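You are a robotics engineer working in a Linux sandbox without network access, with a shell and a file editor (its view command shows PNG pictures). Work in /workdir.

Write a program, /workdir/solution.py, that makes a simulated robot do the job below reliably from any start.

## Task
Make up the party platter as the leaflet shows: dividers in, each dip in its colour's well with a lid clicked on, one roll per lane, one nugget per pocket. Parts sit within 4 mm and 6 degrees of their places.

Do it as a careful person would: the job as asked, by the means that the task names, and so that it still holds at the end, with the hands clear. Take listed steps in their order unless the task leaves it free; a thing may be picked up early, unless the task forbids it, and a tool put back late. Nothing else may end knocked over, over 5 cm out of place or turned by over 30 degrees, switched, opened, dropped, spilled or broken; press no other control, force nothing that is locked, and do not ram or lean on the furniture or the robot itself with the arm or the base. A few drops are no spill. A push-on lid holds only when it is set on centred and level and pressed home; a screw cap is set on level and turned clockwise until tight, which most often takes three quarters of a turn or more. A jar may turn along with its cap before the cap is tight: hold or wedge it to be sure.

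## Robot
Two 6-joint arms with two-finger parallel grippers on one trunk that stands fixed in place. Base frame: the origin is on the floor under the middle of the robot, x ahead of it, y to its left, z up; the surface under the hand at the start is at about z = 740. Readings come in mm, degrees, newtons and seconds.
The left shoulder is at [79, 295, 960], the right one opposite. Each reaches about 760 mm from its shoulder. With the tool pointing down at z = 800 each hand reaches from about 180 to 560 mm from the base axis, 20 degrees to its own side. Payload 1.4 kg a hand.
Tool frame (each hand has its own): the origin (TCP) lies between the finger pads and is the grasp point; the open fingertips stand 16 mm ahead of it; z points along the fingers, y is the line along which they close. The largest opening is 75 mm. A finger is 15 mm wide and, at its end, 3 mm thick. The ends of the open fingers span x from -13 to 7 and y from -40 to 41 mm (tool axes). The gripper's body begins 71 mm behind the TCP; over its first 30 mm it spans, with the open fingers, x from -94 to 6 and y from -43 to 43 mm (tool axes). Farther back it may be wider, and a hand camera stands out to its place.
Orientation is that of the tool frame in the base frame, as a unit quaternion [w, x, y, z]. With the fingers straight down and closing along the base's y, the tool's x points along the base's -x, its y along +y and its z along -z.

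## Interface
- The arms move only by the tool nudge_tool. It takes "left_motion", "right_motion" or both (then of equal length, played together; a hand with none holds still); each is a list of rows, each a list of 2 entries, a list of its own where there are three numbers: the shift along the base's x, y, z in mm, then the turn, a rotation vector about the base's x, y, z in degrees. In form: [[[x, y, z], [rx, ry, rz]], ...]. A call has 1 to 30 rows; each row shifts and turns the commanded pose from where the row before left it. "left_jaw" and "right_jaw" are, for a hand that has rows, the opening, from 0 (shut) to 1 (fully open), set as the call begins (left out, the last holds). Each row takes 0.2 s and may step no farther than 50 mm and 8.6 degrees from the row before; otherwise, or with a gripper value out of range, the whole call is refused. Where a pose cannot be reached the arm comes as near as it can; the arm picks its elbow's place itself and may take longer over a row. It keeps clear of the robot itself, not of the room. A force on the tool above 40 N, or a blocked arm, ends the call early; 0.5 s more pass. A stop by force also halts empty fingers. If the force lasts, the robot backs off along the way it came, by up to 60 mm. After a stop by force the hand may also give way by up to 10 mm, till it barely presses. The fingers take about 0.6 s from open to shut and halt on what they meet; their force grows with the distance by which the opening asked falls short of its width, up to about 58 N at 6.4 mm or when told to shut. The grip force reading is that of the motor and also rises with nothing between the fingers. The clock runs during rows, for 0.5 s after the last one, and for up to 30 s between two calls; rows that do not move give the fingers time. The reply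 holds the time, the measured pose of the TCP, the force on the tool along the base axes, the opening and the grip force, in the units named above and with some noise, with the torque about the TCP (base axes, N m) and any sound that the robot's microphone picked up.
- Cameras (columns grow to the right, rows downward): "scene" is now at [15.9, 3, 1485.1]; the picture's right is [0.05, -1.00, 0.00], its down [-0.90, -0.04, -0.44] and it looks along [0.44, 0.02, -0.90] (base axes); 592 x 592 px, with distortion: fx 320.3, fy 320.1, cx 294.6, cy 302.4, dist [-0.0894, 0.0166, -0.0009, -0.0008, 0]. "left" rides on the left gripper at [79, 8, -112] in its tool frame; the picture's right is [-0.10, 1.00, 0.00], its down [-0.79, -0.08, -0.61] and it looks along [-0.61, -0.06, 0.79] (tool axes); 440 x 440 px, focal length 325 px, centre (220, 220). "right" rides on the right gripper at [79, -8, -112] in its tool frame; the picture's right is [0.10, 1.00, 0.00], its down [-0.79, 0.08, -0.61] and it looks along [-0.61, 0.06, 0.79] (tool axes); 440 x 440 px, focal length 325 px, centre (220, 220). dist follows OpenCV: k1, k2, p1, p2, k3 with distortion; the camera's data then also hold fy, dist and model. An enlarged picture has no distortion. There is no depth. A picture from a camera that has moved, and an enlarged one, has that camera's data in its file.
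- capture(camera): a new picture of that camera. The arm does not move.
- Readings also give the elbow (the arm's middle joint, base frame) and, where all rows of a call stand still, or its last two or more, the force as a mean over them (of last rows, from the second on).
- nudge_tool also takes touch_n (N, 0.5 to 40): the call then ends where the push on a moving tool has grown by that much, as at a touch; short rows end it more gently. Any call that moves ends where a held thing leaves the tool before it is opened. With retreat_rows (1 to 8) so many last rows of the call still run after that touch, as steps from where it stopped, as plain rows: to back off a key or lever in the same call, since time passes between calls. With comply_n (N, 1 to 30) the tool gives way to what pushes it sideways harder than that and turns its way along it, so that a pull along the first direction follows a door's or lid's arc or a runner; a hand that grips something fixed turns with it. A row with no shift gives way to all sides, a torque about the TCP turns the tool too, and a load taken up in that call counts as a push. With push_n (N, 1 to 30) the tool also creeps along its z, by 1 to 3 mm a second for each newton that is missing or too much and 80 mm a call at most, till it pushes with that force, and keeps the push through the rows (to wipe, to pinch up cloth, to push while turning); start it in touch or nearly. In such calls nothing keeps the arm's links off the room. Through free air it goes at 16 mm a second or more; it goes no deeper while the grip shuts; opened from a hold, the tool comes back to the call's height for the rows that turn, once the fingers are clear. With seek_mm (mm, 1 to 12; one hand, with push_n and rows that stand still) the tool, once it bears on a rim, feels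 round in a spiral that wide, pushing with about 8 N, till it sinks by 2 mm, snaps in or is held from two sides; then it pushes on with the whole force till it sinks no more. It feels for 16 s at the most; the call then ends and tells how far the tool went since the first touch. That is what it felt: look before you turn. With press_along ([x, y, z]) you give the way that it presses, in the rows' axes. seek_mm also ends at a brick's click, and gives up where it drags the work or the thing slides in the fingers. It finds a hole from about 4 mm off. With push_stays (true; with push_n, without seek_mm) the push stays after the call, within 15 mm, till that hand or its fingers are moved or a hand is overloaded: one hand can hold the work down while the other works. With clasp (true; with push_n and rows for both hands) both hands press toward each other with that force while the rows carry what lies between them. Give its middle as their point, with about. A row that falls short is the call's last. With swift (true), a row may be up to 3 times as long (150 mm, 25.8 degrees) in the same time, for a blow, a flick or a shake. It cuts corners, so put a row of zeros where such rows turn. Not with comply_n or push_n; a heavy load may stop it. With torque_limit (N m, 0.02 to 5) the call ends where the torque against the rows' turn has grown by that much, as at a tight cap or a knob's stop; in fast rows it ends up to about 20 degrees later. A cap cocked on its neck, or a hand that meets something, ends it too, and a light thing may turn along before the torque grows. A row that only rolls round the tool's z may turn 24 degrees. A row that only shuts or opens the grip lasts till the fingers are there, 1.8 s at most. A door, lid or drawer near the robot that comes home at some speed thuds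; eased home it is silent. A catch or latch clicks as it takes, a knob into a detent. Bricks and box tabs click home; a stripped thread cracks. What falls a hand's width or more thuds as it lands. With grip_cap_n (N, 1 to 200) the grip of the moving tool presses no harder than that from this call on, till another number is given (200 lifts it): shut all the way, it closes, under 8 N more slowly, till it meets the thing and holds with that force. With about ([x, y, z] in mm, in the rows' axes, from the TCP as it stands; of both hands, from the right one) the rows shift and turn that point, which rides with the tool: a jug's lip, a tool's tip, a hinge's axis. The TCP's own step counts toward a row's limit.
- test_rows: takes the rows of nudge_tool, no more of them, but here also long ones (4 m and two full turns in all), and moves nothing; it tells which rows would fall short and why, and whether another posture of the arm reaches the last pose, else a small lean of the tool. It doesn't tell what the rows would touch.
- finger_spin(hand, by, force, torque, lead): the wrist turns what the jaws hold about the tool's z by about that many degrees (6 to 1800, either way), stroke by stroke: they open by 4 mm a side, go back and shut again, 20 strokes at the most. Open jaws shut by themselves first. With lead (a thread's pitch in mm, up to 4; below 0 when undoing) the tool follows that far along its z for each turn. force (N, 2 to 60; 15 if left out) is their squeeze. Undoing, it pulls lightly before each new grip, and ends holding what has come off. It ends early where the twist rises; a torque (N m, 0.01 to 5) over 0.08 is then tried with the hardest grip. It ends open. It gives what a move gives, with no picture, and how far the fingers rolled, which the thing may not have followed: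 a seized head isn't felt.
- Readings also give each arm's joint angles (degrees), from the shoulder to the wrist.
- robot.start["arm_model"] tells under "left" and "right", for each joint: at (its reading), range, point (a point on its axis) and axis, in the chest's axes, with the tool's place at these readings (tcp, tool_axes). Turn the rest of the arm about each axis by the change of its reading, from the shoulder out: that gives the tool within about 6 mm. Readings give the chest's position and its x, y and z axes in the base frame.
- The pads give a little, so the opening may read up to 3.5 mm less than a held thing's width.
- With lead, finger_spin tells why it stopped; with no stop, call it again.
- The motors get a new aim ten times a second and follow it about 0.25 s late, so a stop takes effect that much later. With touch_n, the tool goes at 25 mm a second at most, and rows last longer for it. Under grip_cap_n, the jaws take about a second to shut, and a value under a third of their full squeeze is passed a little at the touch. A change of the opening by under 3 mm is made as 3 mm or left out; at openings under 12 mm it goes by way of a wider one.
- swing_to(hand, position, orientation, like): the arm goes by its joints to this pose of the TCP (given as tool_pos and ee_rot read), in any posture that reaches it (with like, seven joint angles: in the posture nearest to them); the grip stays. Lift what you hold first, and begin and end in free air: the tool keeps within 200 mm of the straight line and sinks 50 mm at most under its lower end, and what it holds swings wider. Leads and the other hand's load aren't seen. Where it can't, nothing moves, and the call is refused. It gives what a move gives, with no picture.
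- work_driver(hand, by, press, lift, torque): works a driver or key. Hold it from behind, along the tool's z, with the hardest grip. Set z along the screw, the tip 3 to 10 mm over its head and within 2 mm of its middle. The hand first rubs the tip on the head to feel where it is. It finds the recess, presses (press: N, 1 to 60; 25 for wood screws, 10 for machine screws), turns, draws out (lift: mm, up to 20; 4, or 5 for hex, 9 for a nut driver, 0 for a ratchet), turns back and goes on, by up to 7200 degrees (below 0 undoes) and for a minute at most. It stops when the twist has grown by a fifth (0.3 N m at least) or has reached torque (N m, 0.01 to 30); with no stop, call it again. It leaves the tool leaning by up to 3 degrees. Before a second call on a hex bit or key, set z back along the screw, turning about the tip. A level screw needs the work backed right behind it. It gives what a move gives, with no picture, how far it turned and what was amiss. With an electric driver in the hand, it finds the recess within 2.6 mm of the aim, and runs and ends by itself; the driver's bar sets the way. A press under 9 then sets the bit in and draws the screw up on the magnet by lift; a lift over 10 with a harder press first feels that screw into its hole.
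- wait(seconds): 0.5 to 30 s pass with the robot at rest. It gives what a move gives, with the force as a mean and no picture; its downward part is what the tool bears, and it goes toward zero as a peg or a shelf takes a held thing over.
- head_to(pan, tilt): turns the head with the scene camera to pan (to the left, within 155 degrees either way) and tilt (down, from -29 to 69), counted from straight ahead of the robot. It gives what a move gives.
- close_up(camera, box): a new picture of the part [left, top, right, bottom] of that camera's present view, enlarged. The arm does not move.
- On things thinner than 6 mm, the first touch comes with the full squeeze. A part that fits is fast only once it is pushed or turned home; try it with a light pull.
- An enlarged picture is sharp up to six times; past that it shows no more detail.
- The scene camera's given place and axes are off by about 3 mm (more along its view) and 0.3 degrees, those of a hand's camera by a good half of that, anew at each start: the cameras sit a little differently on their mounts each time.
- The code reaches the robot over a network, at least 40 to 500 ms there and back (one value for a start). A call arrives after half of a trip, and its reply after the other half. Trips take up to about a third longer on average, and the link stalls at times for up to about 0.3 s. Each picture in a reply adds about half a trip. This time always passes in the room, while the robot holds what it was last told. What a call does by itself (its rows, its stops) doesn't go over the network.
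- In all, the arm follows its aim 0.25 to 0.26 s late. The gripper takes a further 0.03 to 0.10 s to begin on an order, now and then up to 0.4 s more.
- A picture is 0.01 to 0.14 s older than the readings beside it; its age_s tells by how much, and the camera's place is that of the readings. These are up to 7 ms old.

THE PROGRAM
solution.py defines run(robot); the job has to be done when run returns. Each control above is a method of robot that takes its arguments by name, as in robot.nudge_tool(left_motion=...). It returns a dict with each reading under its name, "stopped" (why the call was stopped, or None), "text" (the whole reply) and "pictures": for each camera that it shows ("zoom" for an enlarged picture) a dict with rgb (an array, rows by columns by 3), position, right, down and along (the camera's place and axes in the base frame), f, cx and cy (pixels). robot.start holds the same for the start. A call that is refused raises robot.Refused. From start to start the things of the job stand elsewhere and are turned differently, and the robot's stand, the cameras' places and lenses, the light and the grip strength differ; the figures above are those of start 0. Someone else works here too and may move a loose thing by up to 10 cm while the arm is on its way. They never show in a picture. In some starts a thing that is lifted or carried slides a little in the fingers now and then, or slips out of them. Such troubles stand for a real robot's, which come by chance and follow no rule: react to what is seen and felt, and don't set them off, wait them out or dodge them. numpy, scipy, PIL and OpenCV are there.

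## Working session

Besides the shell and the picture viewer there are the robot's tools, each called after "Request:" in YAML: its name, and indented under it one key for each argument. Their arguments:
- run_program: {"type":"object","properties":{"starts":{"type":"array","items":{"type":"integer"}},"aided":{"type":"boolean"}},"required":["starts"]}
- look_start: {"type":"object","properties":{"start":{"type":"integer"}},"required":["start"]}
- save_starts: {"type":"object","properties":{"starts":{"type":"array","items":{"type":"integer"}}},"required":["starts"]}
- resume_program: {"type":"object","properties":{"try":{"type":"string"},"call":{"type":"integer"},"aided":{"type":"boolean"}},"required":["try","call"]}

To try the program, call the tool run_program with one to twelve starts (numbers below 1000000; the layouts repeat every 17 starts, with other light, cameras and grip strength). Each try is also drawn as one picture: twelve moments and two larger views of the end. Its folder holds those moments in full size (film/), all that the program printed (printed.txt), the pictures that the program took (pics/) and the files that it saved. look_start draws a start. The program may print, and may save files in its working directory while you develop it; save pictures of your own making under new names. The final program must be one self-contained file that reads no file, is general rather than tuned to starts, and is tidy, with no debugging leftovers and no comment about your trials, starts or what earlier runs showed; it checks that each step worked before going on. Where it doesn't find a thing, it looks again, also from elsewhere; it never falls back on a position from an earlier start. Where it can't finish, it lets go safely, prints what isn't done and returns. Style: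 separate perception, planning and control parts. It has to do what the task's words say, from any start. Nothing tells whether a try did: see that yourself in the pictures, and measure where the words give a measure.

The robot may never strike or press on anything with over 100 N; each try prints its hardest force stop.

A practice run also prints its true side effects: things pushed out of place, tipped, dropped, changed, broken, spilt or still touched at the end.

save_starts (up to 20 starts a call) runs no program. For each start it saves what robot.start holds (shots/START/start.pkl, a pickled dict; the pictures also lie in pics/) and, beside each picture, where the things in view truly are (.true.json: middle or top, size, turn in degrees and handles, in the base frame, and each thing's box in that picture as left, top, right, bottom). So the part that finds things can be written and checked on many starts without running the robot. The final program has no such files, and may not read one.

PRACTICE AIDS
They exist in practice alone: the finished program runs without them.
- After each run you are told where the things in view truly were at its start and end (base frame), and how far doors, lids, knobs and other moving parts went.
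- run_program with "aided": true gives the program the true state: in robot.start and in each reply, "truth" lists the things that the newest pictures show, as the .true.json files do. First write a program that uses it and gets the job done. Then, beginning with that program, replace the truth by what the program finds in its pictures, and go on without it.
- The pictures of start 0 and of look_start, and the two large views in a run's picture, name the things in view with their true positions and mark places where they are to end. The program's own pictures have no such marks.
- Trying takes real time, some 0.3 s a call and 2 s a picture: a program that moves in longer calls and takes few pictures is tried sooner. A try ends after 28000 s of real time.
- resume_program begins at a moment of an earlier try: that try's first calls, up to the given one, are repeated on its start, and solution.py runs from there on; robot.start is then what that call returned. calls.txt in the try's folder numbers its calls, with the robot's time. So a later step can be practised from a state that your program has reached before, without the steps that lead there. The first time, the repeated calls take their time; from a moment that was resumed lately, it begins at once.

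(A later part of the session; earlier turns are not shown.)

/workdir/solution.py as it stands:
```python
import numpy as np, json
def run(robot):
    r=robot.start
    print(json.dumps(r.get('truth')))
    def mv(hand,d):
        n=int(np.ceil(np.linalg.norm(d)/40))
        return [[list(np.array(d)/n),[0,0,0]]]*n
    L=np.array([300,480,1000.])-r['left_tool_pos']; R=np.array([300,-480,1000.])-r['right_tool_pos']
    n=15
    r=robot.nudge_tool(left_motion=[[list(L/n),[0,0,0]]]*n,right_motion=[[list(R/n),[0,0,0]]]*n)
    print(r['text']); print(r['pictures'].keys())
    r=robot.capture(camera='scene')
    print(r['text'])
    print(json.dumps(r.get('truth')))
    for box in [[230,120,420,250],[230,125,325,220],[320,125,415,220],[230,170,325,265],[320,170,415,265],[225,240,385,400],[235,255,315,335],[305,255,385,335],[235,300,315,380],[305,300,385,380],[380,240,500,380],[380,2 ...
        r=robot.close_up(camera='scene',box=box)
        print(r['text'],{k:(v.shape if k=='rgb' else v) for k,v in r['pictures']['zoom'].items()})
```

```bash
cd /workdir; ls runs runs/002_start0 runs/002_start0/*/; cat runs/002_start0/calls.txt | cut -c1-200; head -c 9000 runs/002_start0/printed.txt | tail -c 5800
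```

```text
runs:
002_start0

runs/002_start0:
calls.txt
film
film.png
pics
printed.txt
solution.py

runs/002_start0/film/:
00_0s.png
01_0s.png
02_0s.png
03_4s.png
04_4s.png
05_4s.png
06_4s.png
07_4s.png
08_4s.png
09_5s.png
10_5s.png
11_5s.png

runs/002_start0/pics/:
000_left.json
000_left.png
000_right.json
000_right.png
000_scene.json
000_scene.png
002_scene.json
002_scene.png
003_zoom.json
003_zoom.png
004_zoom.json
004_zoom.png
005_zoom.json
005_zoom.png
006_zoom.json
006_zoom.png
007_zoom.json
007_zoom.png
008_zoom.json
008_zoom.png
009_zoom.json
009_zoom.png
010_zoom.json
010_zoom.png
011_zoom.json
011_zoom.png
012_zoom.json
012_zoom.png
013_zoom.json
013_zoom.png
014_zoom.json
014_zoom.png
015_zoom.json
015_zoom.png
016_zoom.json
016_zoom.png
1 3.6 s nudge_tool
2 3.6 s capture
3 3.7 s close_up
4 3.8 s close_up
5 3.8 s close_up
6 3.9 s close_up
7 4.0 s close_up
8 4.1 s close_up
9 4.1 s close_up
10 4.2 s close_up
11 4.3 s close_up
12 4.4 s close_up
13 4.5 s close_up
14 4.5 s close_up
15 4.6 s close_up
16 4.7 s close_up
keys([])
taken
[{"name": "party platter", "centre": [350.0, -16.0, 755.0], "size": [340.0, 250.0, 30.0], "yaw": -90.0, "tilt": 0, "foot_top_z": [740.0, 770.0]}, {"name": "platter divider", "centre": [345.0, -393.0, 767.0], "size": [4.0, 240.0, 38.0], "yaw": -90.0, "tilt": 0, "foot_top_z": [748.0, 786.0]}, {"name": "platter divider", "centre": [345.0, -439.0, 767.0], "size": [4.0, 240.0, 38.0], "yaw": -90.0, "tilt": 0, "foot_top_z": [748.0, 786.0]}, {"name": "golden spring roll", "centre": [177.0, 400.0, 760.0], "size": [101.0, 29.0, 23.0], "yaw": 90.0, "tilt": 2, "foot_top_z": [747.0, 772.0]}, {"name": "golden spring roll", "centre": [239.0, 393.0, 760.0], "size": [101.0, 29.0, 23.0], "yaw": 90.0, "tilt": 0, "foot_top_z": [748.0, 771.0]}, {"name": "golden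 spring roll", "centre": [316.0, 351.0, 760.0], "size": [101.0, 29.0, 23.0], "yaw": -89.0, "tilt": 0, "foot_top_z": [748.0, 771.0]}, {"name": "golden spring roll", "centre": [374.0, 357.0, 760.0], "size": [101.0, 29.0, 23.0], "yaw": -93.0, "tilt": 0, "foot_top_z": [748.0, 771.0]}, {"name": "golden spring roll", "centre": [432.0, 351.0, 760.0], "size": [101.0, 29.0, 23.0], "yaw": -88.0, "tilt": 0, "foot_top_z": [748.0, 771.0]}, {"name": "golden spring roll", "centre": [490.0, 357.0, 760.0], "size": [101.0, 29.0, 23.0], "yaw": -91.0, "tilt": 0, "foot_top_z": [748.0, 771.0]}, {"name": "golden nugget", "centre": [217.0, 282.0, 759.0], "size": [49.0, 36.0, 22.0], "yaw": -3.0, "tilt": 0, "foot_top_z": [748.0, 770.0]}, {"name": "golden nugget", "centre": [254.0, 195.0, 759.0], "size": [49.0, 36.0, 22.0], "yaw": -100.0, "tilt": 0, "foot_top_z": [748.0, 770.0]}, {"name": "golden nugget", "centre": [316.0, 220.0, 759.0], "size": [49.0, 36.0, 22.0], "yaw": 92.0, "tilt": 0, "foot_top_z": [748.0, 770.0]}, {"name": "golden nugget", "centre": [374.0, 228.0, 759.0], "size": [49.0, 36.0, 22.0], "yaw": -87.0, "tilt": 0, "foot_top_z": [748.0, 770.0]}, {"name": "golden nugget", "centre": [626.0, 238.0, 751.0], "size": [49.0, 36.0, 22.0], "yaw": -133.0, "tilt": 0, "foot_top_z": [740.0, 762.0]}, {"name": "golden nugget", "centre": [490.0, 228.0, 759.0], "size": [49.0, 36.0, 22.0], "yaw": -94.0, "tilt": 0, "foot_top_z": [748.0, 770.0]}, {"name": "chilli dip cup", "centre": [335.0, -239.0, 764.0], "size": [51.0, 51.0, 32.0], "yaw": -90.0, "tilt": 0, "foot_top_z": [748.0, 780.0]}]
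3.00 times; it has an f, cx and cy of its own {'position': array([  15.8,    2.9, 1485.1]), 'right': array([ 0.0481, -0.9988,  0.    ]), 'down': array([-0.8974, -0.0432, -0.4391]), 'along': array([ 0.4386,  0.0212, -0.8984]), 'f': 959.6, 'cx': 199.4, 'cy': 659.7, 'age_s': 0.046, 'rgb': (592, 592, 3)}
5.93 times; it has an f, cx and cy of its own {'position': array([  15.9,    3. , 1485.1]), 'right': array([ 0.0481, -0.9988,  0.    ]), 'down': array([-0.8974, -0.0433, -0.4391]), 'along': array([ 0.4386,  0.0211, -0.8984]), 'f': 1898.4, 'cx': 400.1, 'cy': 1083.0, 'age_s': 0.026, 'rgb': (592, 592, 3)}
5.82 times; it has an f, cx and cy of its own {'position': array([  15.9,    2.9, 1485.1]), 'right': array([ 0.0481, -0.9988,  0.    ]), 'down': array([-0.8974, -0.0432, -0.4391]), 'along': array([ 0.4386,  0.0211, -0.8984]), 'f': 1865.3, 'cx': -143.6, 'cy': 1075.0, 'age_s': 0.029, 'rgb': (592, 592, 3)}
6.08 times; it has an f, cx and cy of its own {'position': array([  15.9,    2.9, 1485.1]), 'right': array([ 0.0481, -0.9988,  0.    ]), 'down': array([-0.8974, -0.0433, -0.4391]), 'along': array([ 0.4386,  0.0211, -0.8984]), 'f': 1947.6, 'cx': 401.7, 'cy': 819.9, 'age_s': 0.042, 'rgb': (592, 592, 3)}
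6.00 times; it has an f, cx and cy of its own {'position': array([  15.9,    2.9, 1485.1]), 'right': array([ 0.0481, -0.9988,  0.    ]), 'down': array([-0.8974, -0.0433, -0.4391]), 'along': array([ 0.4386,  0.0211, -0.8984]), 'f': 1921.8, 'cx': -152.2, 'cy': 816.9, 'age_s': 0.045, 'rgb': (592, 592, 3)}
3.65 times; it has an f, cx and cy of its own {'position': array([  15.9,    2.9, 1485.1]), 'right': array([ 0.0481, -0.9988,  0.    ]), 'down': array([-0.8974, -0.0433, -0.4391]), 'along': array([ 0.4386,  0.0211, -0.8984]), 'f': 1167.9, 'cx': 256.6, 'cy': 229.8, 'age_s': 0.025, 'rgb': (592, 592, 3)}
7.37 times; it has an f, cx and cy of its own {'position': array([  15.9,    2.9, 1485.1]), 'right': array([ 0.0481, -0.9988,  0.    ]), 'down': array([-0.8974, -0.0433, -0.4391]), 'along': array([ 0.4386,  0.0211, -0.8984]), 'f': 2360.4, 'cx': 441.0, 'cy': 350.7, 'age_s': 0.038, 'rgb': (592, 592, 3)}
7.32 times; it has an f, cx and cy of its own {'position': array([  15.9,    2.9, 1485.1]), 'right': array([ 0.0481, -0.9988,  0.    ]), 'down': array([-0.8974, -0.0433, -0.4391]), 'along': array([ 0.4386,  0.0211, -0.8984]), 'f': 2343.9, 'cx': -76.0, 'cy': 350.7, 'age_s': 0.041, 'rgb': (592, 592, 3)}
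7.33 times; it has an f, cx and cy of its own {'position': array([  15.9,    2.9, 1485.1]), 'right': array([ 0.0481, -0.9988,  0.    ]), 'down': array([-0.8974, -0.0433, -0.4391]), 'along': array([ 0.4386,  0.0211, -0.8984]), 'f': 2346.7, 'cx': 440.4, 'cy': 17.7, 'age_s': 0.021, 'rgb': (592, 592, 3)}
7.28 times; it has an f, cx and cy of its own {'position': array([  15.9,    2.9, 1485.1]), 'right': array([ 0.0481, -0.9988,  0.    ]), 'down': array([-0.8974, -0.0433, -0.4391]), 'along': array([ 0.4386,  0.0211, -0.8984]), 'f': 2333.2, 'cx': -75.7, 'cy': 17.9, 'age_s': 0.034, 'rgb': (592, 592, 3)}
4.05 times; it has an f, cx and cy of its own {'position': array([  15.9,    2.9, 1485.1]), 'right': array([ 0.0481, -0.9988,  0.    ]), 'down': array([-0.8974, -0.0433, -0.4391]), 'along': array([ 0.4386,  0.0211, -0.8984]), 'f': 1297.2, 'cx': -313.3, 'cy': 262.8, 'age_s': 0.047, 'rgb': (592, 592, 3)}
7.03 times; it has an f, cx and cy of its own {'position': array([  15.9,    2.9, 1485.1]), 'right': array([ 0.0481, 
```

View /workdir/runs/002_start0/film.png

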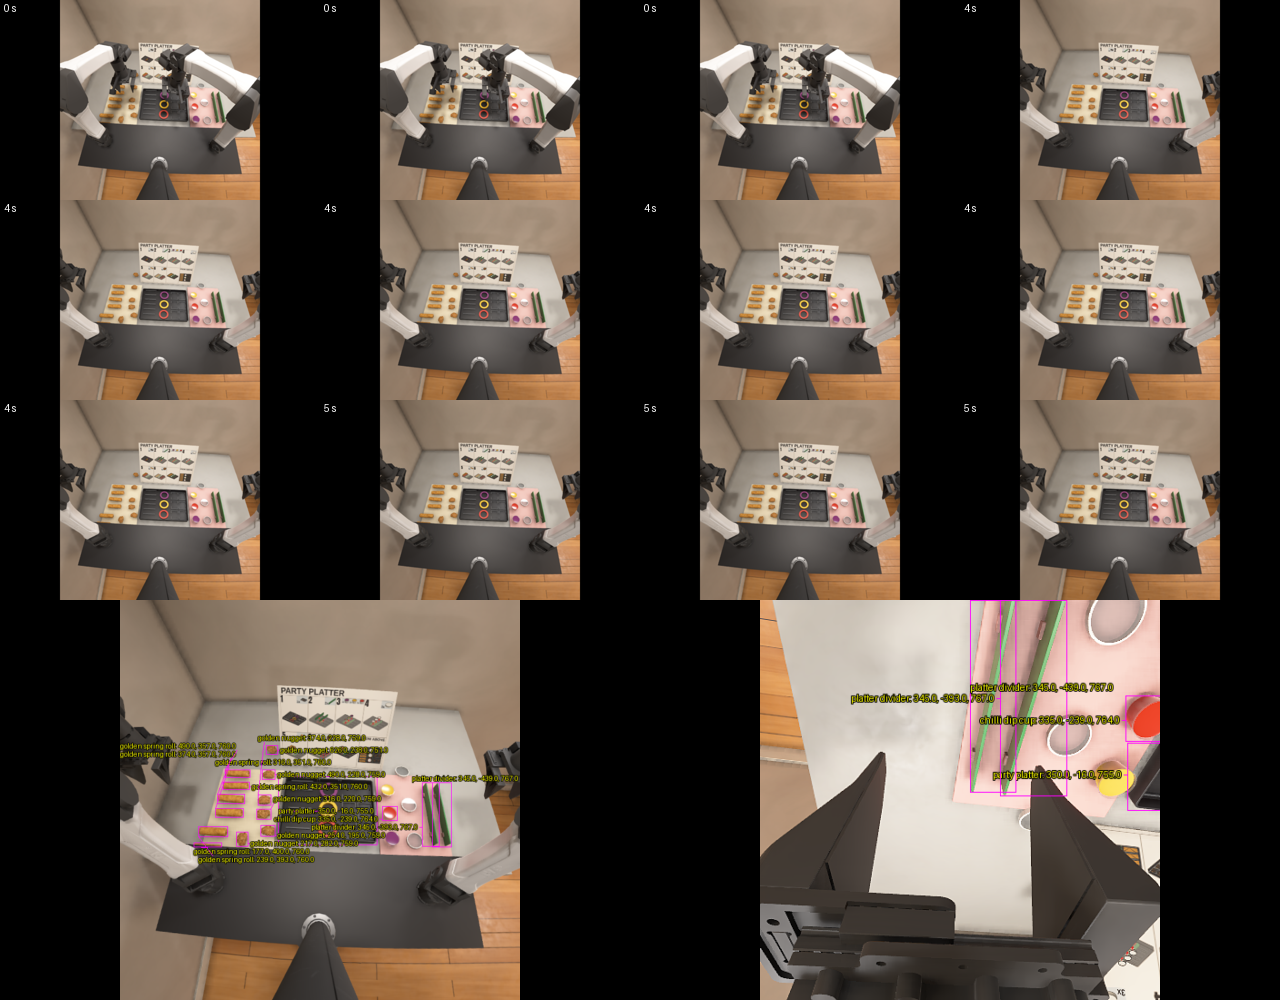

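```bash
cd /workdir; cat > mont.py <<'E'
import sys,cv2,numpy as np
def mont(out,files,cols,scale=1.0):
    ims=[cv2.imread(f) if isinstance(f,str) else f for f in files]
    h=max(i.shape[0] for i in ims); w=max(i.shape[1] for i in ims)
    ims=[cv2.copyMakeBorder(i,0,h-i.shape[0],0,w-i.shape[1],0) for i in ims]
    while len(ims)%cols: ims.append(ims[0]*0)
    m=np.vstack([np.hstack(ims[i:i+cols]) for i in range(0,len(ims),cols)])
    if scale!=1: m=cv2.resize(m,None,fx=scale,fy=scale,interpolation=cv2.INTER_AREA if scale<1 else cv2.INTER_CUBIC)
    cv2.imwrite(out,m)
if __name__=='__main__':
    mont(sys.argv[1],sys.argv[4:],int(sys.argv[2]),float(sys.argv[3]))
E
P=runs/002_start0/pics; python3 mont.py tmp/a.png 2 1.3 $P/00[4567]_zoom.png;  python3 mont.py tmp/b.png 3 1 $P/008_zoom.png $P/009_zoom.png $P/010_zoom.png $P/013_zoom.png $P/011_zoom.png $P/012_zoom.png $P/014_zoom.png $P/015_zoom.png $P/016_zoom.png
```

```text
(no output)
```

View /workdir/tmp/a.png

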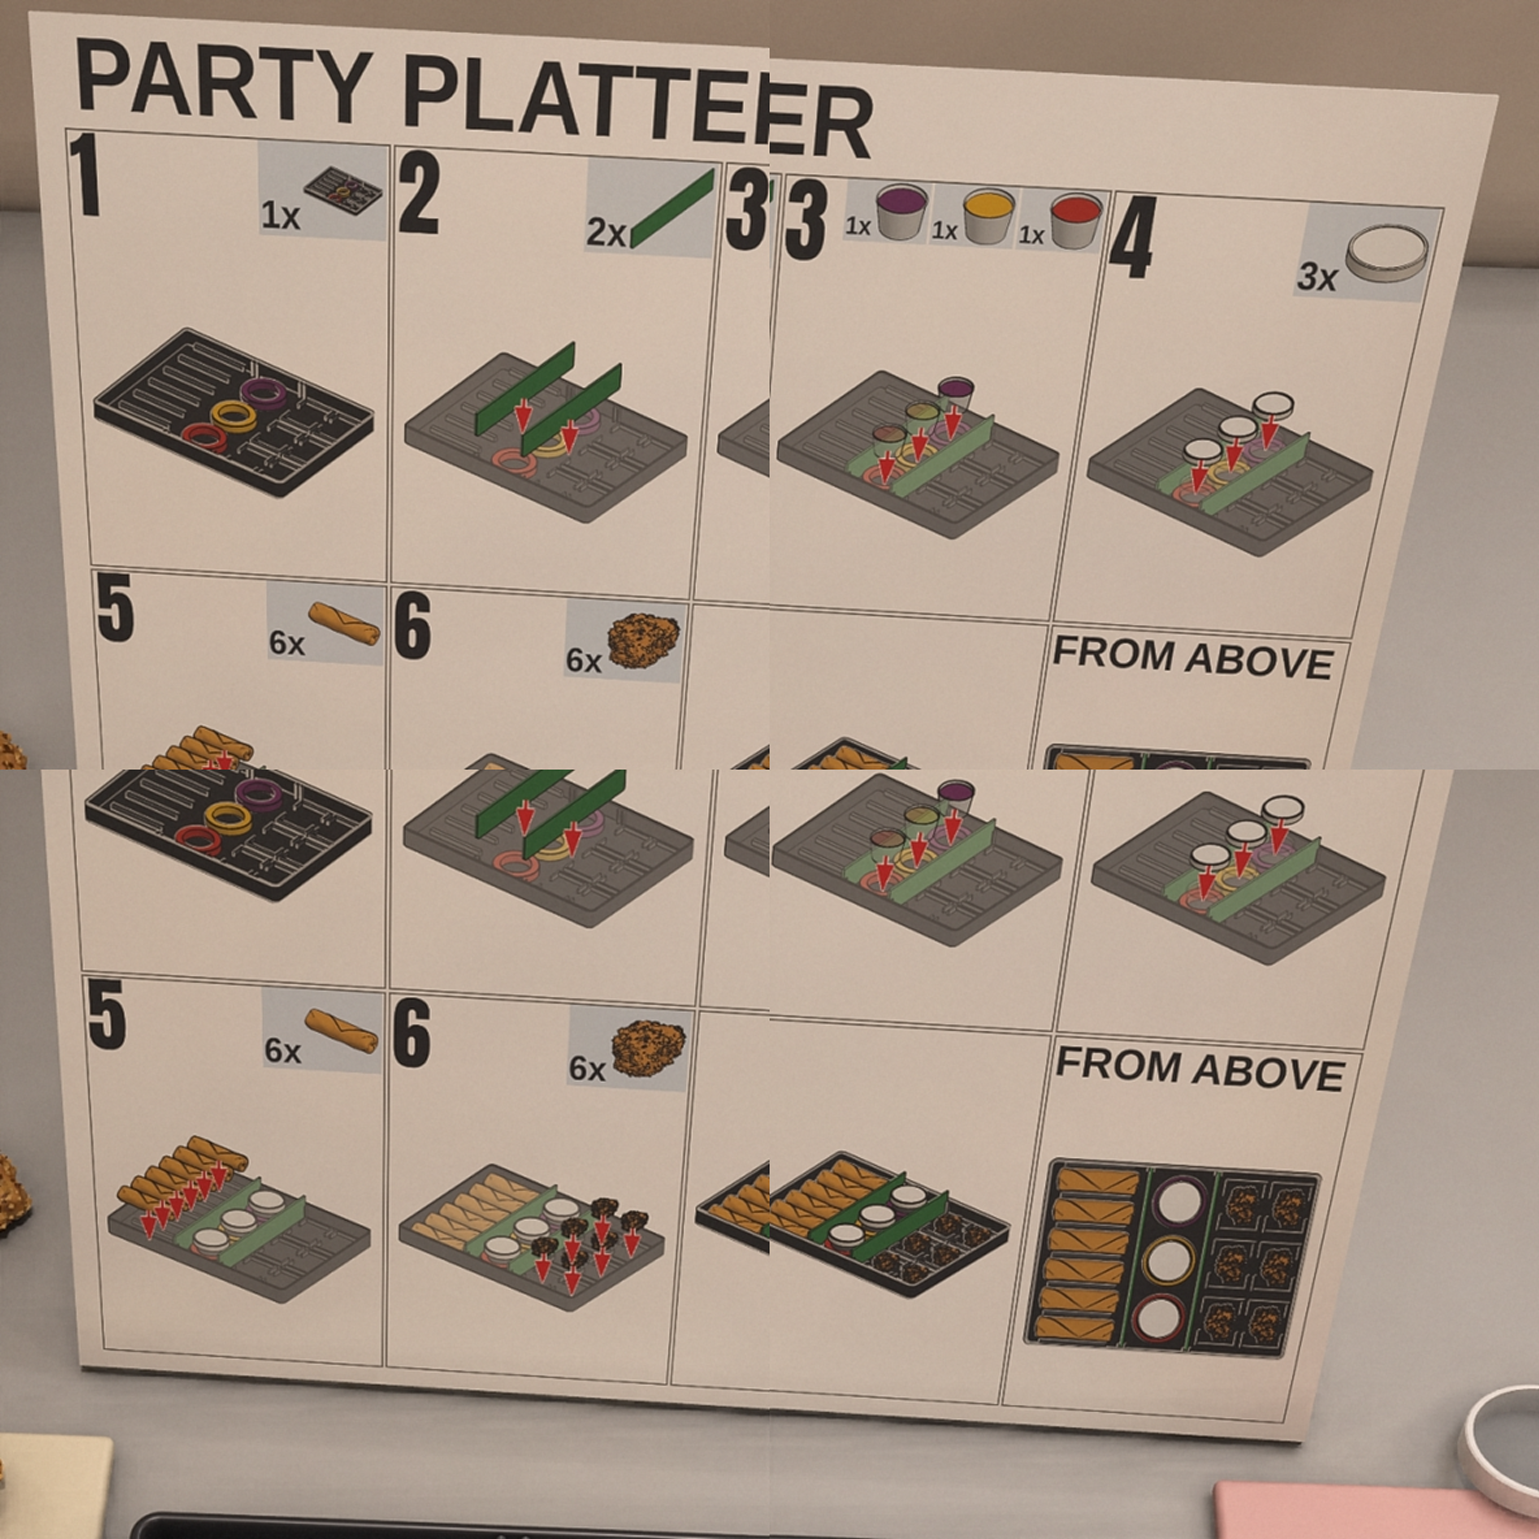

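View /workdir/tmp/b.png

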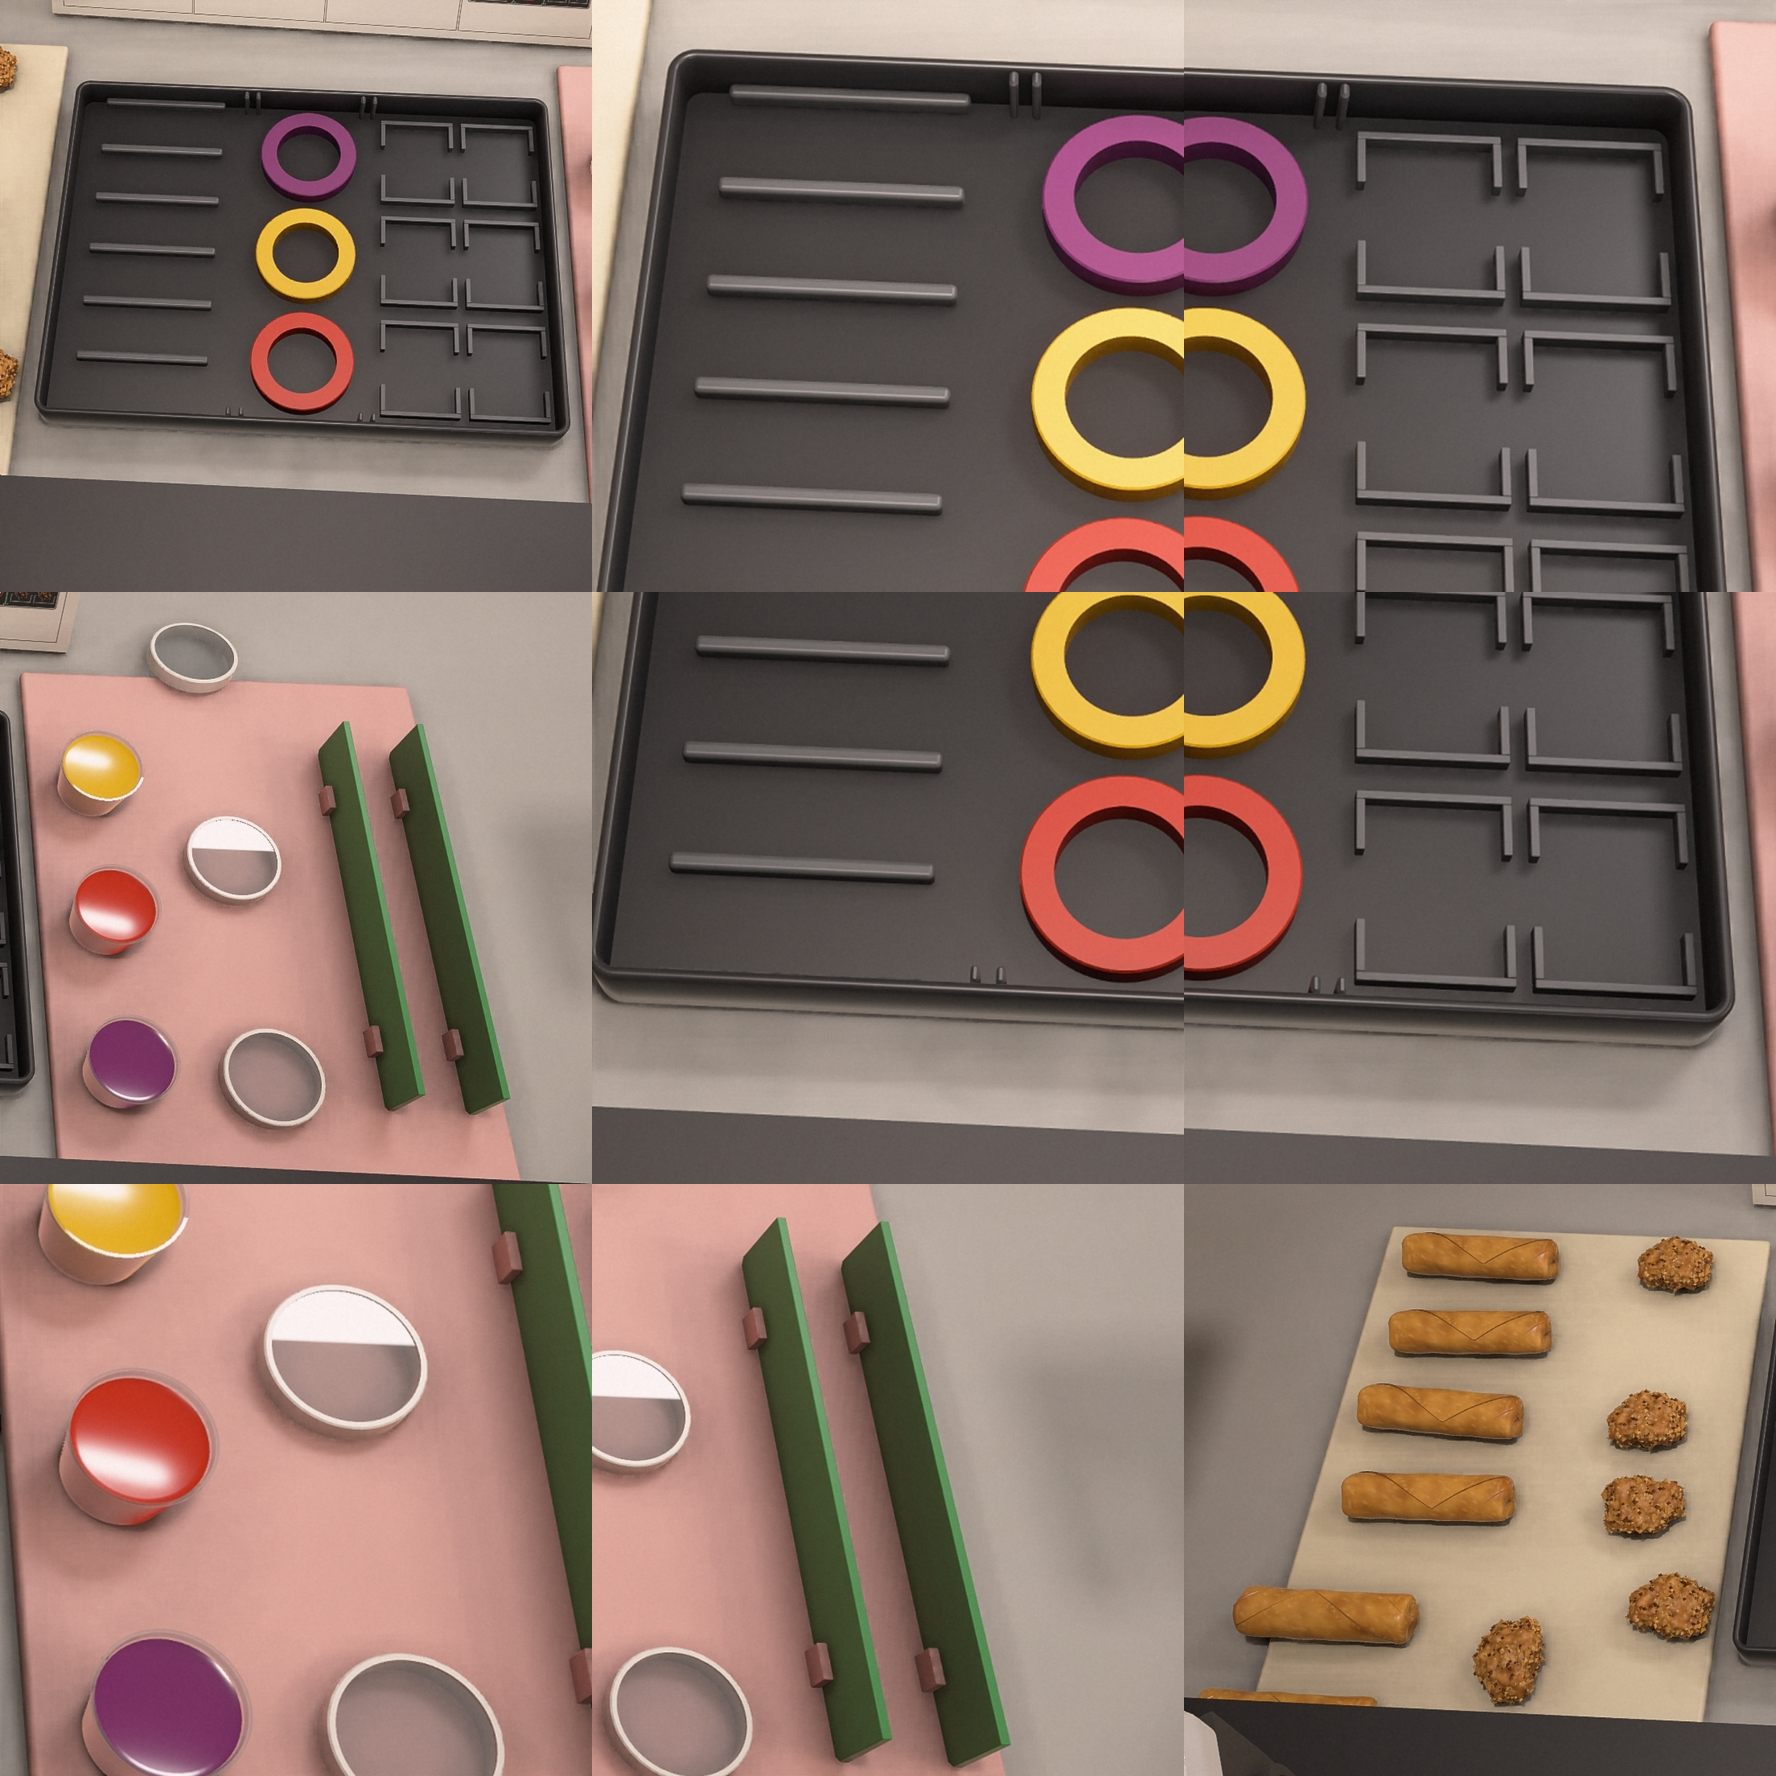

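```bash
cd /workdir; grep -n -A16 "^t: " runs/002_start0/printed.txt | cut -c1-200 | head -20
python3 -c "
import pickle,numpy as np
np.set_printoptions(precision=2,suppress=True)
for i in [0,1,10,14]:
  s=pickle.load(open(f'shots/{i}/start.pkl','rb'))
  for h in ['left','right']:
    m=s['arm_model'][h]; P=np.array(m['point']);A=np.array(m['axis'])
    print(i,h,m['at'],np.linalg.norm(P[1,:2]-P[0,:2]).round(2),np.linalg.norm(P[3]-P[1]).round(2),np.linalg.norm(P[4]-P[3]).round(2),np.linalg.norm(P[5]-P[4]).round(2),np.linalg.norm(P[6]-P[5]).round(2), np.array(m['tool_axes'])@(np.array(m['tcp'])-P[6]),np.array(m['tool_axes'])@(np.array(m['tcp'])-P[4]), np.array(m['tcp'])+[0,0,960]-s[h+'_tool_pos'])
  print(s['pictures']['scene']['f'],s['pictures']['scene'].get('dist'),s['pictures']['left']['f'],s['pictures']['right']['f'],s['pictures']['left'].keys(),s['pictures']['scene']['position'])
"
```

```text
2:t: 3.6
3-left_tool_pos: [300.0, 480.4, 1000.1]
4-left_ee_rot: [-0.002, 0.0, 1.0, 0.003]
5-left_contact_force: [-5.4, -4.1, -4.2]
6-left_ft_torque: [0.05, 0.04, 0.1]
7-left_finger_gap: 75.0
8-left_finger_force: 0.0
9-left_joint angles: [-32.2, 14.3, 0.0, 83.9, 81.8, 90.5, -32.1]
10-left_elbow: [131.9, 345.0, 1215.9]
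11-right_tool_pos: [298.8, -480.9, 1000.8]
12-right_ee_rot: [-0.002, 0.0, 1.0, -0.009]
13-right_contact_force: [-4.5, 2.6, -3.5]
14-right_ft_torque: [-0.13, -0.02, -0.03]
15-right_finger_gap: 75.0
16-right_finger_force: 0.1
17-right_joint angles: [-32.1, 13.9, 0.0, 84.3, 81.5, 91.0, -32.1]
18-right_elbow: [130.9, -344.0, 1216.0]
0 left [15.67, 13.04, 0.0, 95.39, 71.67, 89.62, 15.66] 20.04 264.0 252.18 83.95 53.0 [ 43.97  -0.02 131.05] [ 43.81   0.54 240.35] [-0.1 -0.2  0.1]
0 right [43.61, 16.38, 0.0, 82.22, 81.57, 90.16, 43.57] 20.02 264.02 252.12 83.89 52.99 [ 43.97   0.07 131.01] [ 44.05   0.22 240.31] [ 0.1 -0.1 -0.1]
320.3 [-0.09  0.02 -0.   -0.    0.  ] 324.6 324.6 dict_keys(['position', 'right', 'down', 'along', 'f', 'cx', 'cy', 'age_s', 'rgb']) [  15.9    3.  1485.1]
1 left [13.86, 10.57, 0.0, 87.94, 81.65, 90.45, 13.96] 19.98 263.98 252.28 83.85 52.93 [ 44.07  -0.01 131.05] [ 44.16  -0.52 240.36] [0.2 0.  0. ]
1 right [42.23, 13.07, 0.0, 88.53, 78.28, 89.66, 42.01] 20.03 264.03 252.2 83.86 52.95 [ 44.     0.02 131.01] [ 43.64  -0.32 240.31] [ 0.  -0.1 -0.1]
314.2 [-0.09  0.02 -0.   -0.    0.  ] 324.6 324.6 dict_keys(['position', 'right', 'down', 'along', 'f', 'cx', 'cy', 'age_s', 'rgb']) [  20.7    2.7 1489.7]
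10 left [-47.27, 23.61, 0.0, 81.23, 74.63, 90.67, -47.05] 20.03 263.97 252.32 83.92 52.95 [ 44.01   0.04 131.02] [ 43.46  -0.56 240.32] [ 0.2 -0.2  0. ]
10 right [42.72, 14.5, 0.0, 83.97, 81.62, 89.7, 42.55] 20.03 264.01 252.22 83.81 53.02 [ 43.98   0.07 130.91] [ 43.77  -0.24 240.22] [ 0.  -0.1 -0.1]
270.2 [-0.09  0.02 -0.   -0.    0.  ] 324.6 324.6 dict_keys(['position', 'right', 'down', 'along', 'f', 'cx', 'cy', 'age_s', 'rgb']) [  12.9    3.7 1482.6]
14 left [0.33, -6.09, 0.0, 115.6, 70.54, 89.72, 0.42] 20.0 263.99 252.28 83.84 52.97 [ 44.08   0.01 130.94] [ 44.09   0.34 240.24] [0. 0. 0.]
14 right [-12.23, 6.98, 0.0, 103.15, 70.11, 90.39, -12.11] 20.04 263.95 252.24 83.91 52.94 [ 43.98   0.09 131.05] [ 43.88   0.53 240.35] [ 0.1  0.  -0.1]
294.5 [-0.09  0.02 -0.   -0.    0.  ] 324.6 324.6 dict_keys(['position', 'right', 'down', 'along', 'f', 'cx', 'cy', 'age_s', 'rgb']) [  19.4   14.8 1490. ]
```

```bash
cd /workdir; mkdir -p dev; cat > dev/kin.py <<'E'
import numpy as np
from scipy.spatial.transform import Rotation as Rot
SIDE={'left':-1,'right':1}
def rx(a): c,s=np.cos(np.radians(a)),np.sin(np.radians(a)); return np.array([[1,0,0],[0,c,-s],[0,s,c]])
def ry(a): c,s=np.cos(np.radians(a)),np.sin(np.radians(a)); return np.array([[c,0,s],[0,1,0],[-s,0,c]])
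def rz(a): c,s=np.cos(np.radians(a)),np.sin(np.radians(a)); return np.array([[c,-s,0],[s,c,0],[0,0,1]])
LO=np.array([-148,-88,2,-88,2,-118.]);HI=np.array([173,118,175,88,178,118.])
def fk(hand,q,full=False):
    s=SIDE[hand]; R1=rz(s*q[0]); o1=np.array([60,-300.*s,960])
    o2=o1+R1@[20,0,0]; R2=R1@ry(q[1]); o3=o2+R2@[0,0,264]; R3=R2@ry(q[2]); o4=o3+R3@[-60,0,245]
    R4=R3@ry(q[3]); w=o4+R4@[0,0,74]; R5=R4@rx(s*(q[4]-90)); R=R5@rz(s*q[5]); p=w+R@[44,0,166.25]
    if full: return p,R,[o1,o2,o3,o4,w,w],[np.array([0,0,s]),R1[:,1],R1[:,1],R1[:,1],s*R4[:,0],s*R5[:,2]],[R1,R2,R3,R4,R5,R]
    return p,R
def ik(hand,p,R):
    s=SIDE[hand]; w=p-R@[44,0,166.25]-[60,-300.*s,960]
    a1=np.degrees(np.arctan2(w[1],w[0])); M=rz(-a1)@R
    a5=np.degrees(np.arcsin(-M[1,2])); pitch=np.degrees(np.arctan2(M[0,2],M[2,2]))%360; a6=np.degrees(np.arctan2(M[1,0],M[1,1]))
    r=np.hypot(w[0],w[1])-20-74*np.sin(np.radians(pitch)); z=w[2]-74*np.cos(np.radians(pitch))
    L=np.hypot(245,60); c=(r*r+z*z-264**2-L*L)/(2*264*L)
    if abs(c)>1: return None
    b=np.arccos(c); q2=np.degrees(np.arctan2(r,z)-np.arctan2(L*np.sin(b),264+L*np.cos(b))); q3=np.degrees(b+np.arctan2(60,245))
    return np.array([s*a1,q2,q3,pitch-q2-q3,90+s*a5,s*a6])
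def quat(q): return Rot.from_quat([q[1],q[2],q[3],q[0]]).as_matrix()
def tool(yaw=0,tilt=0,lean=0): return rz(yaw)@rx(lean)@ry(180-tilt)
def joints(r,h): return np.delete(np.array(r[h+'_joint angles'],float),2)
def pose(r,h): return np.array(r[h+'_tool_pos'],float),quat(r[h+'_ee_rot'])
def rv(R): return Rot.from_matrix(R).as_rotvec(degrees=True)
def vr(v): return Rot.from_rotvec(v,degrees=True).as_matrix()
class Log:
    def __init__(s,robot): s.r=robot; s.log=[('start',{},robot.start)]; s.start=robot.start; s.Refused=robot.Refused
    def __getattr__(s,n):
        def f(**k):
            o=getattr(s.r,n)(**k); s.log.append((n,k,o)); return o
        return f
    def save(s):
        import pickle; pickle.dump(s.log,open('log.pkl','wb'))
class Arms:
    def __init__(s,robot):
        s.r=robot; s.last=robot.start; s.cmd={h:pose(s.last,h) for h in SIDE}
    def go(s,h,p,R,step=40,**k):
        p0,R0=s.cmd[h]; p=np.array(p,float); v=rv(R@R0.T); n=max(1,int(np.ceil(max(np.linalg.norm(p-p0)/step,np.linalg.norm(v)/8))))
        rows=[[((p-p0)/n).tolist(),(v/n).tolist()]]*n+[[[0,0,0],[0,0,0]]]*k.pop('rest',0)
        while rows:
            s.last=s.r.nudge_tool(**{h+'_motion':rows[:30]},**k); rows=rows[30:]
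        s.cmd[h]=(p,R); return s.last
    def rep(s,h,tag=''):
        p,R=pose(s.last,h); print(tag,h,'t',s.last['t'],'p',p,'err',(p-s.cmd[h][0]).round(1),rv(R@s.cmd[h][1].T).round(1),'F',s.last[h+'_contact_force'],'gap',s.last[h+'_finger_gap'],s.last[h+'_finger_force'],s.last['stopped'])
E
cat > dev/e1.py <<'E'
def run(robot):
    robot=Log(robot); A=Arms(robot); rng=np.random.default_rng(1)
    C=np.array([t for t in robot.start['truth'] if 'party' in t['name']][0]['centre']); C[2]=750
    park={'left':[300,480,1000],'right':[300,-480,1000]}
    for h in SIDE: A.go(h,park[h],tool())
    for h in SIDE:
        s=SIDE[h]; k=0; prev=ik(h,*A.cmd[h])
        while k<22:
            R=tool(rng.uniform(-100,100),rng.uniform(-20,25),rng.uniform(-12,12))
            d=rng.uniform(230,380); look=R@np.array([-0.61,0,0.79])+R@np.array([0.79,0,0.61])*0.25; look/=np.linalg.norm(look)
            p=C+[*rng.uniform(-30,30,2),0]-look*d-R@[79,0,-112]
            q=ik(h,p,R)
            if q is None or (q<LO+5).any() or (q>HI-5).any() or q[2]<30 or p[2]<850 or p[0]<230 or p[0]>430: continue
            p0,R0=A.cmd[h]; ok=True
            for t in np.linspace(0,1,12):
                qq=ik(h,p0+(p-p0)*t,vr(rv(R@R0.T)*t)@R0)
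                if qq is None or (qq<LO).any() or (qq>HI).any(): ok=False
            if not ok: continue
            A.go(h,p,R,rest=2); A.rep(h,k); robot.capture(camera=h); k+=1
        for t in (0,): A.go(h,[330,-s*100,950],tool(s*20))
        A.go(h,[380,-s*30,830],tool(s*20),rest=2); A.rep(h,'base')
        for ax in range(3):
            for d in [1,1,1,1,-1,-1,-1,-1,-1,-1,3,3,-3,-3]:
                p=A.cmd[h][0].copy(); p[ax]+=d; A.go(h,p,A.cmd[h][1]); A.rep(h,f'ax{ax} {d}')
        A.last=robot.wait(seconds=3); A.rep(h,'wait')
        A.go(h,[330,-s*100,950],tool(s*20)); A.go(h,park[h],tool())
    robot.save()
E
cat dev/kin.py dev/e1.py > solution.py; python3 -c "
import sys; sys.path.insert(0,'dev')
from kin import *
import pickle
for i in [0,10,14]:
  s=pickle.load(open(f'shots/{i}/start.pkl','rb'))
  for h in SIDE:
    p,R=fk(h,joints(s,h)); p2,R2=pose(s,h); print((p-p2).round(2),rv(R@R2.T).round(2),(ik(h,p2,R2)-joints(s,h)).round(2))
"
```

```text
[-0.36 -0.42  0.34] [-0.01 -0.02  0.  ] [-0.08  0.08 -0.02 -0.03  0.01 -0.08]
[ 0.18 -0.26 -0.09] [-0.05  0.01 -0.11] [ 0.05 -0.01 -0.01 -0.02 -0.03 -0.07]
[0.18 0.19 0.2 ] [ 0.11 -0.01 -0.03] [-0.03  0.03  0.    0.06 -0.07 -0.01]
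[ 0.07 -0.27 -0.22] [-0.08 -0.07 -0.03] [-0.    0.03 -0.08  0.04 -0.1  -0.03]
[0.21 0.08 0.03] [ 0.04 -0.11 -0.01] [-0.01  0.06 -0.02  0.08 -0.04  0.  ]
[-0.09  0.11 -0.31] [0.02 0.03 0.02] [-0.02 -0.02 -0.06  0.04  0.01  0.  ]
```

Request:
run_program:
  starts: [0]
  aided: true

```text
start 0: the program ran to its end; ended at 208 s after 184 calls; force stops 0; side effects: none; picture: runs/003_start0/film.png
truly, at the start (base frame, mm): party platter middle [350.0, -16.0, 755.0], turned -90.0 degrees; platter divider middle [345.0, -393.0, 767.0], turned -90.0 degrees; platter divider middle [345.0, -439.0, 767.0], turned -90.0 degrees; golden spring roll middle [177.0, 400.0, 760.0], turned 90.0 degrees; golden spring roll middle [239.0, 393.0, 760.0], turned 90.0 degrees; golden spring roll middle [316.0, 351.0, 760.0], turned -89.0 degrees; golden spring roll middle [374.0, 357.0, 760.0], turned -93.0 degrees; golden spring roll middle [432.0, 351.0, 760.0], turned -88.0 degrees; golden spring roll middle [490.0, 357.0, 760.0], turned -91.0 degrees; golden nugget middle [217.0, 282.0, 759.0], turned -3.0 degrees; golden nugget middle [254.0, 195.0, 759.0], turned -100.0 degrees; golden nugget middle [316.0, 220.0, 759.0], turned 92.0 degrees; golden nugget middle [374.0, 228.0, 759.0], turned -87.0 degrees; golden nugget middle [626.0, 238.0, 751.0], turned -133.0 degrees; golden nugget middle [490.0, 228.0, 759.0], turned -94.0 degrees; chilli dip cup middle [335.0, -239.0, 764.0], turned -90.0 degrees
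truly, at the end (base frame, mm): party platter middle [350.0, -16.0, 755.0], turned -90.0 degrees; platter divider middle [345.0, -393.0, 767.0], turned -90.0 degrees; platter divider middle [345.0, -439.0, 767.0], turned -90.0 degrees; golden spring roll middle [177.0, 400.0, 760.0], turned 90.0 degrees; golden spring roll middle [239.0, 393.0, 760.0], turned 90.0 degrees; golden spring roll middle [316.0, 351.0, 760.0], turned -89.0 degrees; golden spring roll middle [374.0, 357.0, 760.0], turned -93.0 degrees; golden spring roll middle [432.0, 351.0, 760.0], turned -88.0 degrees; golden spring roll middle [490.0, 357.0, 760.0], turned -91.0 degrees; golden nugget middle [217.0, 282.0, 759.0], turned -3.0 degrees; golden nugget middle [254.0, 195.0, 759.0], turned -100.0 degrees; golden nugget middle [316.0, 220.0, 759.0], turned 92.0 degrees; golden nugget middle [374.0, 228.0, 759.0], turned -87.0 degrees; golden nugget middle [626.0, 238.0, 751.0], turned -133.0 degrees; golden nugget middle [490.0, 228.0, 759.0], turned -94.0 degrees; chilli dip cup middle [335.0, -239.0, 764.0], turned -90.0 degrees
0. ] F [1.4, 1.6, 0.1] gap 75.0 0.1 None
ax1 -1 right t 186.2 p [377.2 -31.6 826.7] err [-0.8 -0.6 -3.3] [ 0.1  0.4 -0.1] F [1.8, 1.4, 0.3] gap 75.0 0.0 None
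ax1 -1 right t 186.9 p [376.9 -32.9 826. ] err [-1.1 -0.9 -4. ] [ 0.   0.5 -0.1] F [2.4, 1.5, -0.1] gap 75.0 0.1 None
ax1 3 right t 187.7 p [377.2 -30.9 827.1] err [-0.8 -1.9 -2.9] [0.2 0.4 0. ] F [-1.9, -1.6, -0.5] gap 75.0 0.1 None
ax1 3 right t 188.4 p [379.1 -28.7 829.7] err [ 1.1 -2.7 -0.3] [ 0.5 -0.   0. ] F [-3.0, -3.1, -0.5] gap 75.0 0.0 None
ax1 -3 right t 189.2 p [378.2 -30.  828.4] err [ 0.2 -1.  -1.6] [0.5 0.1 0. ] F [7.7, 5.7, -0.7] gap 75.0 0.0 None
ax1 -3 right t 189.9 p [376.7 -33.  825.5] err [-1.3 -1.  -4.5] [ 0.   0.5 -0.1] F [2.7, 2.1, -0.1] gap 75.0 0.1 None
ax2 1 right t 190.7 p [376.7 -33.2 825.5] err [-1.3 -1.2 -5.5] [ 0.   0.5 -0.1] F [1.7, 0.5, -1.8] gap 75.0 0.0 None
ax2 1 right t 191.4 p [376.7 -33.3 825.9] err [-1.3 -1.3 -6.1] [ 0.   0.5 -0.1] F [0.6, 0.8, -0.9] gap 75.0 0.0 None
ax2 1 right t 192.2 p [376.3 -33.6 826.4] err [-1.7 -1.6 -6.6] [-0.1  0.5 -0.1] F [0.1, 0.8, -1.0] gap 75.0 0.0 None
ax2 1 right t 193.0 p [376.3 -33.9 827.9] err [-1.7 -1.9 -6.1] [-0.1  0.6 -0.1] F [-6.3, -4.2, -0.3] gap 75.0 0.1 None
ax2 -1 right t 193.7 p [376.2 -33.1 827.9] err [-1.8 -1.1 -5.1] [ 0.   0.5 -0.1] F [-0.2, 0.8, -0.4] gap 75.0 0.0 None
ax2 -1 right t 194.5 p [376.4 -33.3 828. ] err [-1.6 -1.3 -4. ] [ 0.   0.5 -0.1] F [1.2, 1.5, -0.3] gap 75.0 0.0 None
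ax2 -1 right t 195.2 p [376.6 -33.2 827.9] err [-1.4 -1.2 -3.1] [ 0.   0.5 -0.1] F [2.0, 1.6, 0.5] gap 75.0 0.1 None
ax2 -1 right t 196.0 p [377.  -33.  827.7] err [-1.  -1.  -2.3] [ 0.1  0.4 -0.1] F [0.8, 0.9, -0.4] gap 75.0 0.1 None
ax2 -1 right t 196.7 p [377.1 -33.6 826.5] err [-0.9 -1.6 -2.5] [ 0.1  0.2 -0.1] F [3.7, 2.3, 0.6] gap 75.0 0.1 None
ax2 -1 right t 197.5 p [376.8 -33.4 826.4] err [-1.2 -1.4 -1.6] [ 0.1  0.4 -0.1] F [1.4, 1.1, -0.5] gap 75.0 0.1 None
ax2 3 right t 198.2 p [376.5 -33.9 826.7] err [-1.5 -1.9 -4.3] [ 0.   0.6 -0.1] F [-1.3, -0.1, -0.5] gap 75.0 0.1 None
ax2 3 right t 199.0 p [375.7 -34.  827.9] err [-2.3 -2.  -6.1] [-0.1  0.6  0. ] F [-1.0, -0.8, -0.5] gap 75.0 0.2 None
ax2 -3 right t 199.8 p [376.6 -33.8 827.9] err [-1.4 -1.8 -3.1] [0.  0.5 0. ] F [1.3, 1.4, 0.0] gap 75.0 0.1 None
ax2 -3 right t 200.5 p [377.5 -32.6 827.3] err [-0.5 -0.6 -0.7] [0.2 0.2 0. ] F [1.4, 0.8, -0.2] gap 75.0 0.0 None
wait right t 204.1 p [377.5 -32.7 827.3] err [-0.5 -0.7 -0.7] [0.2 0.2 0. ] F [0.5, 0.6, 0.2] gap 75.0 0.0 None
```

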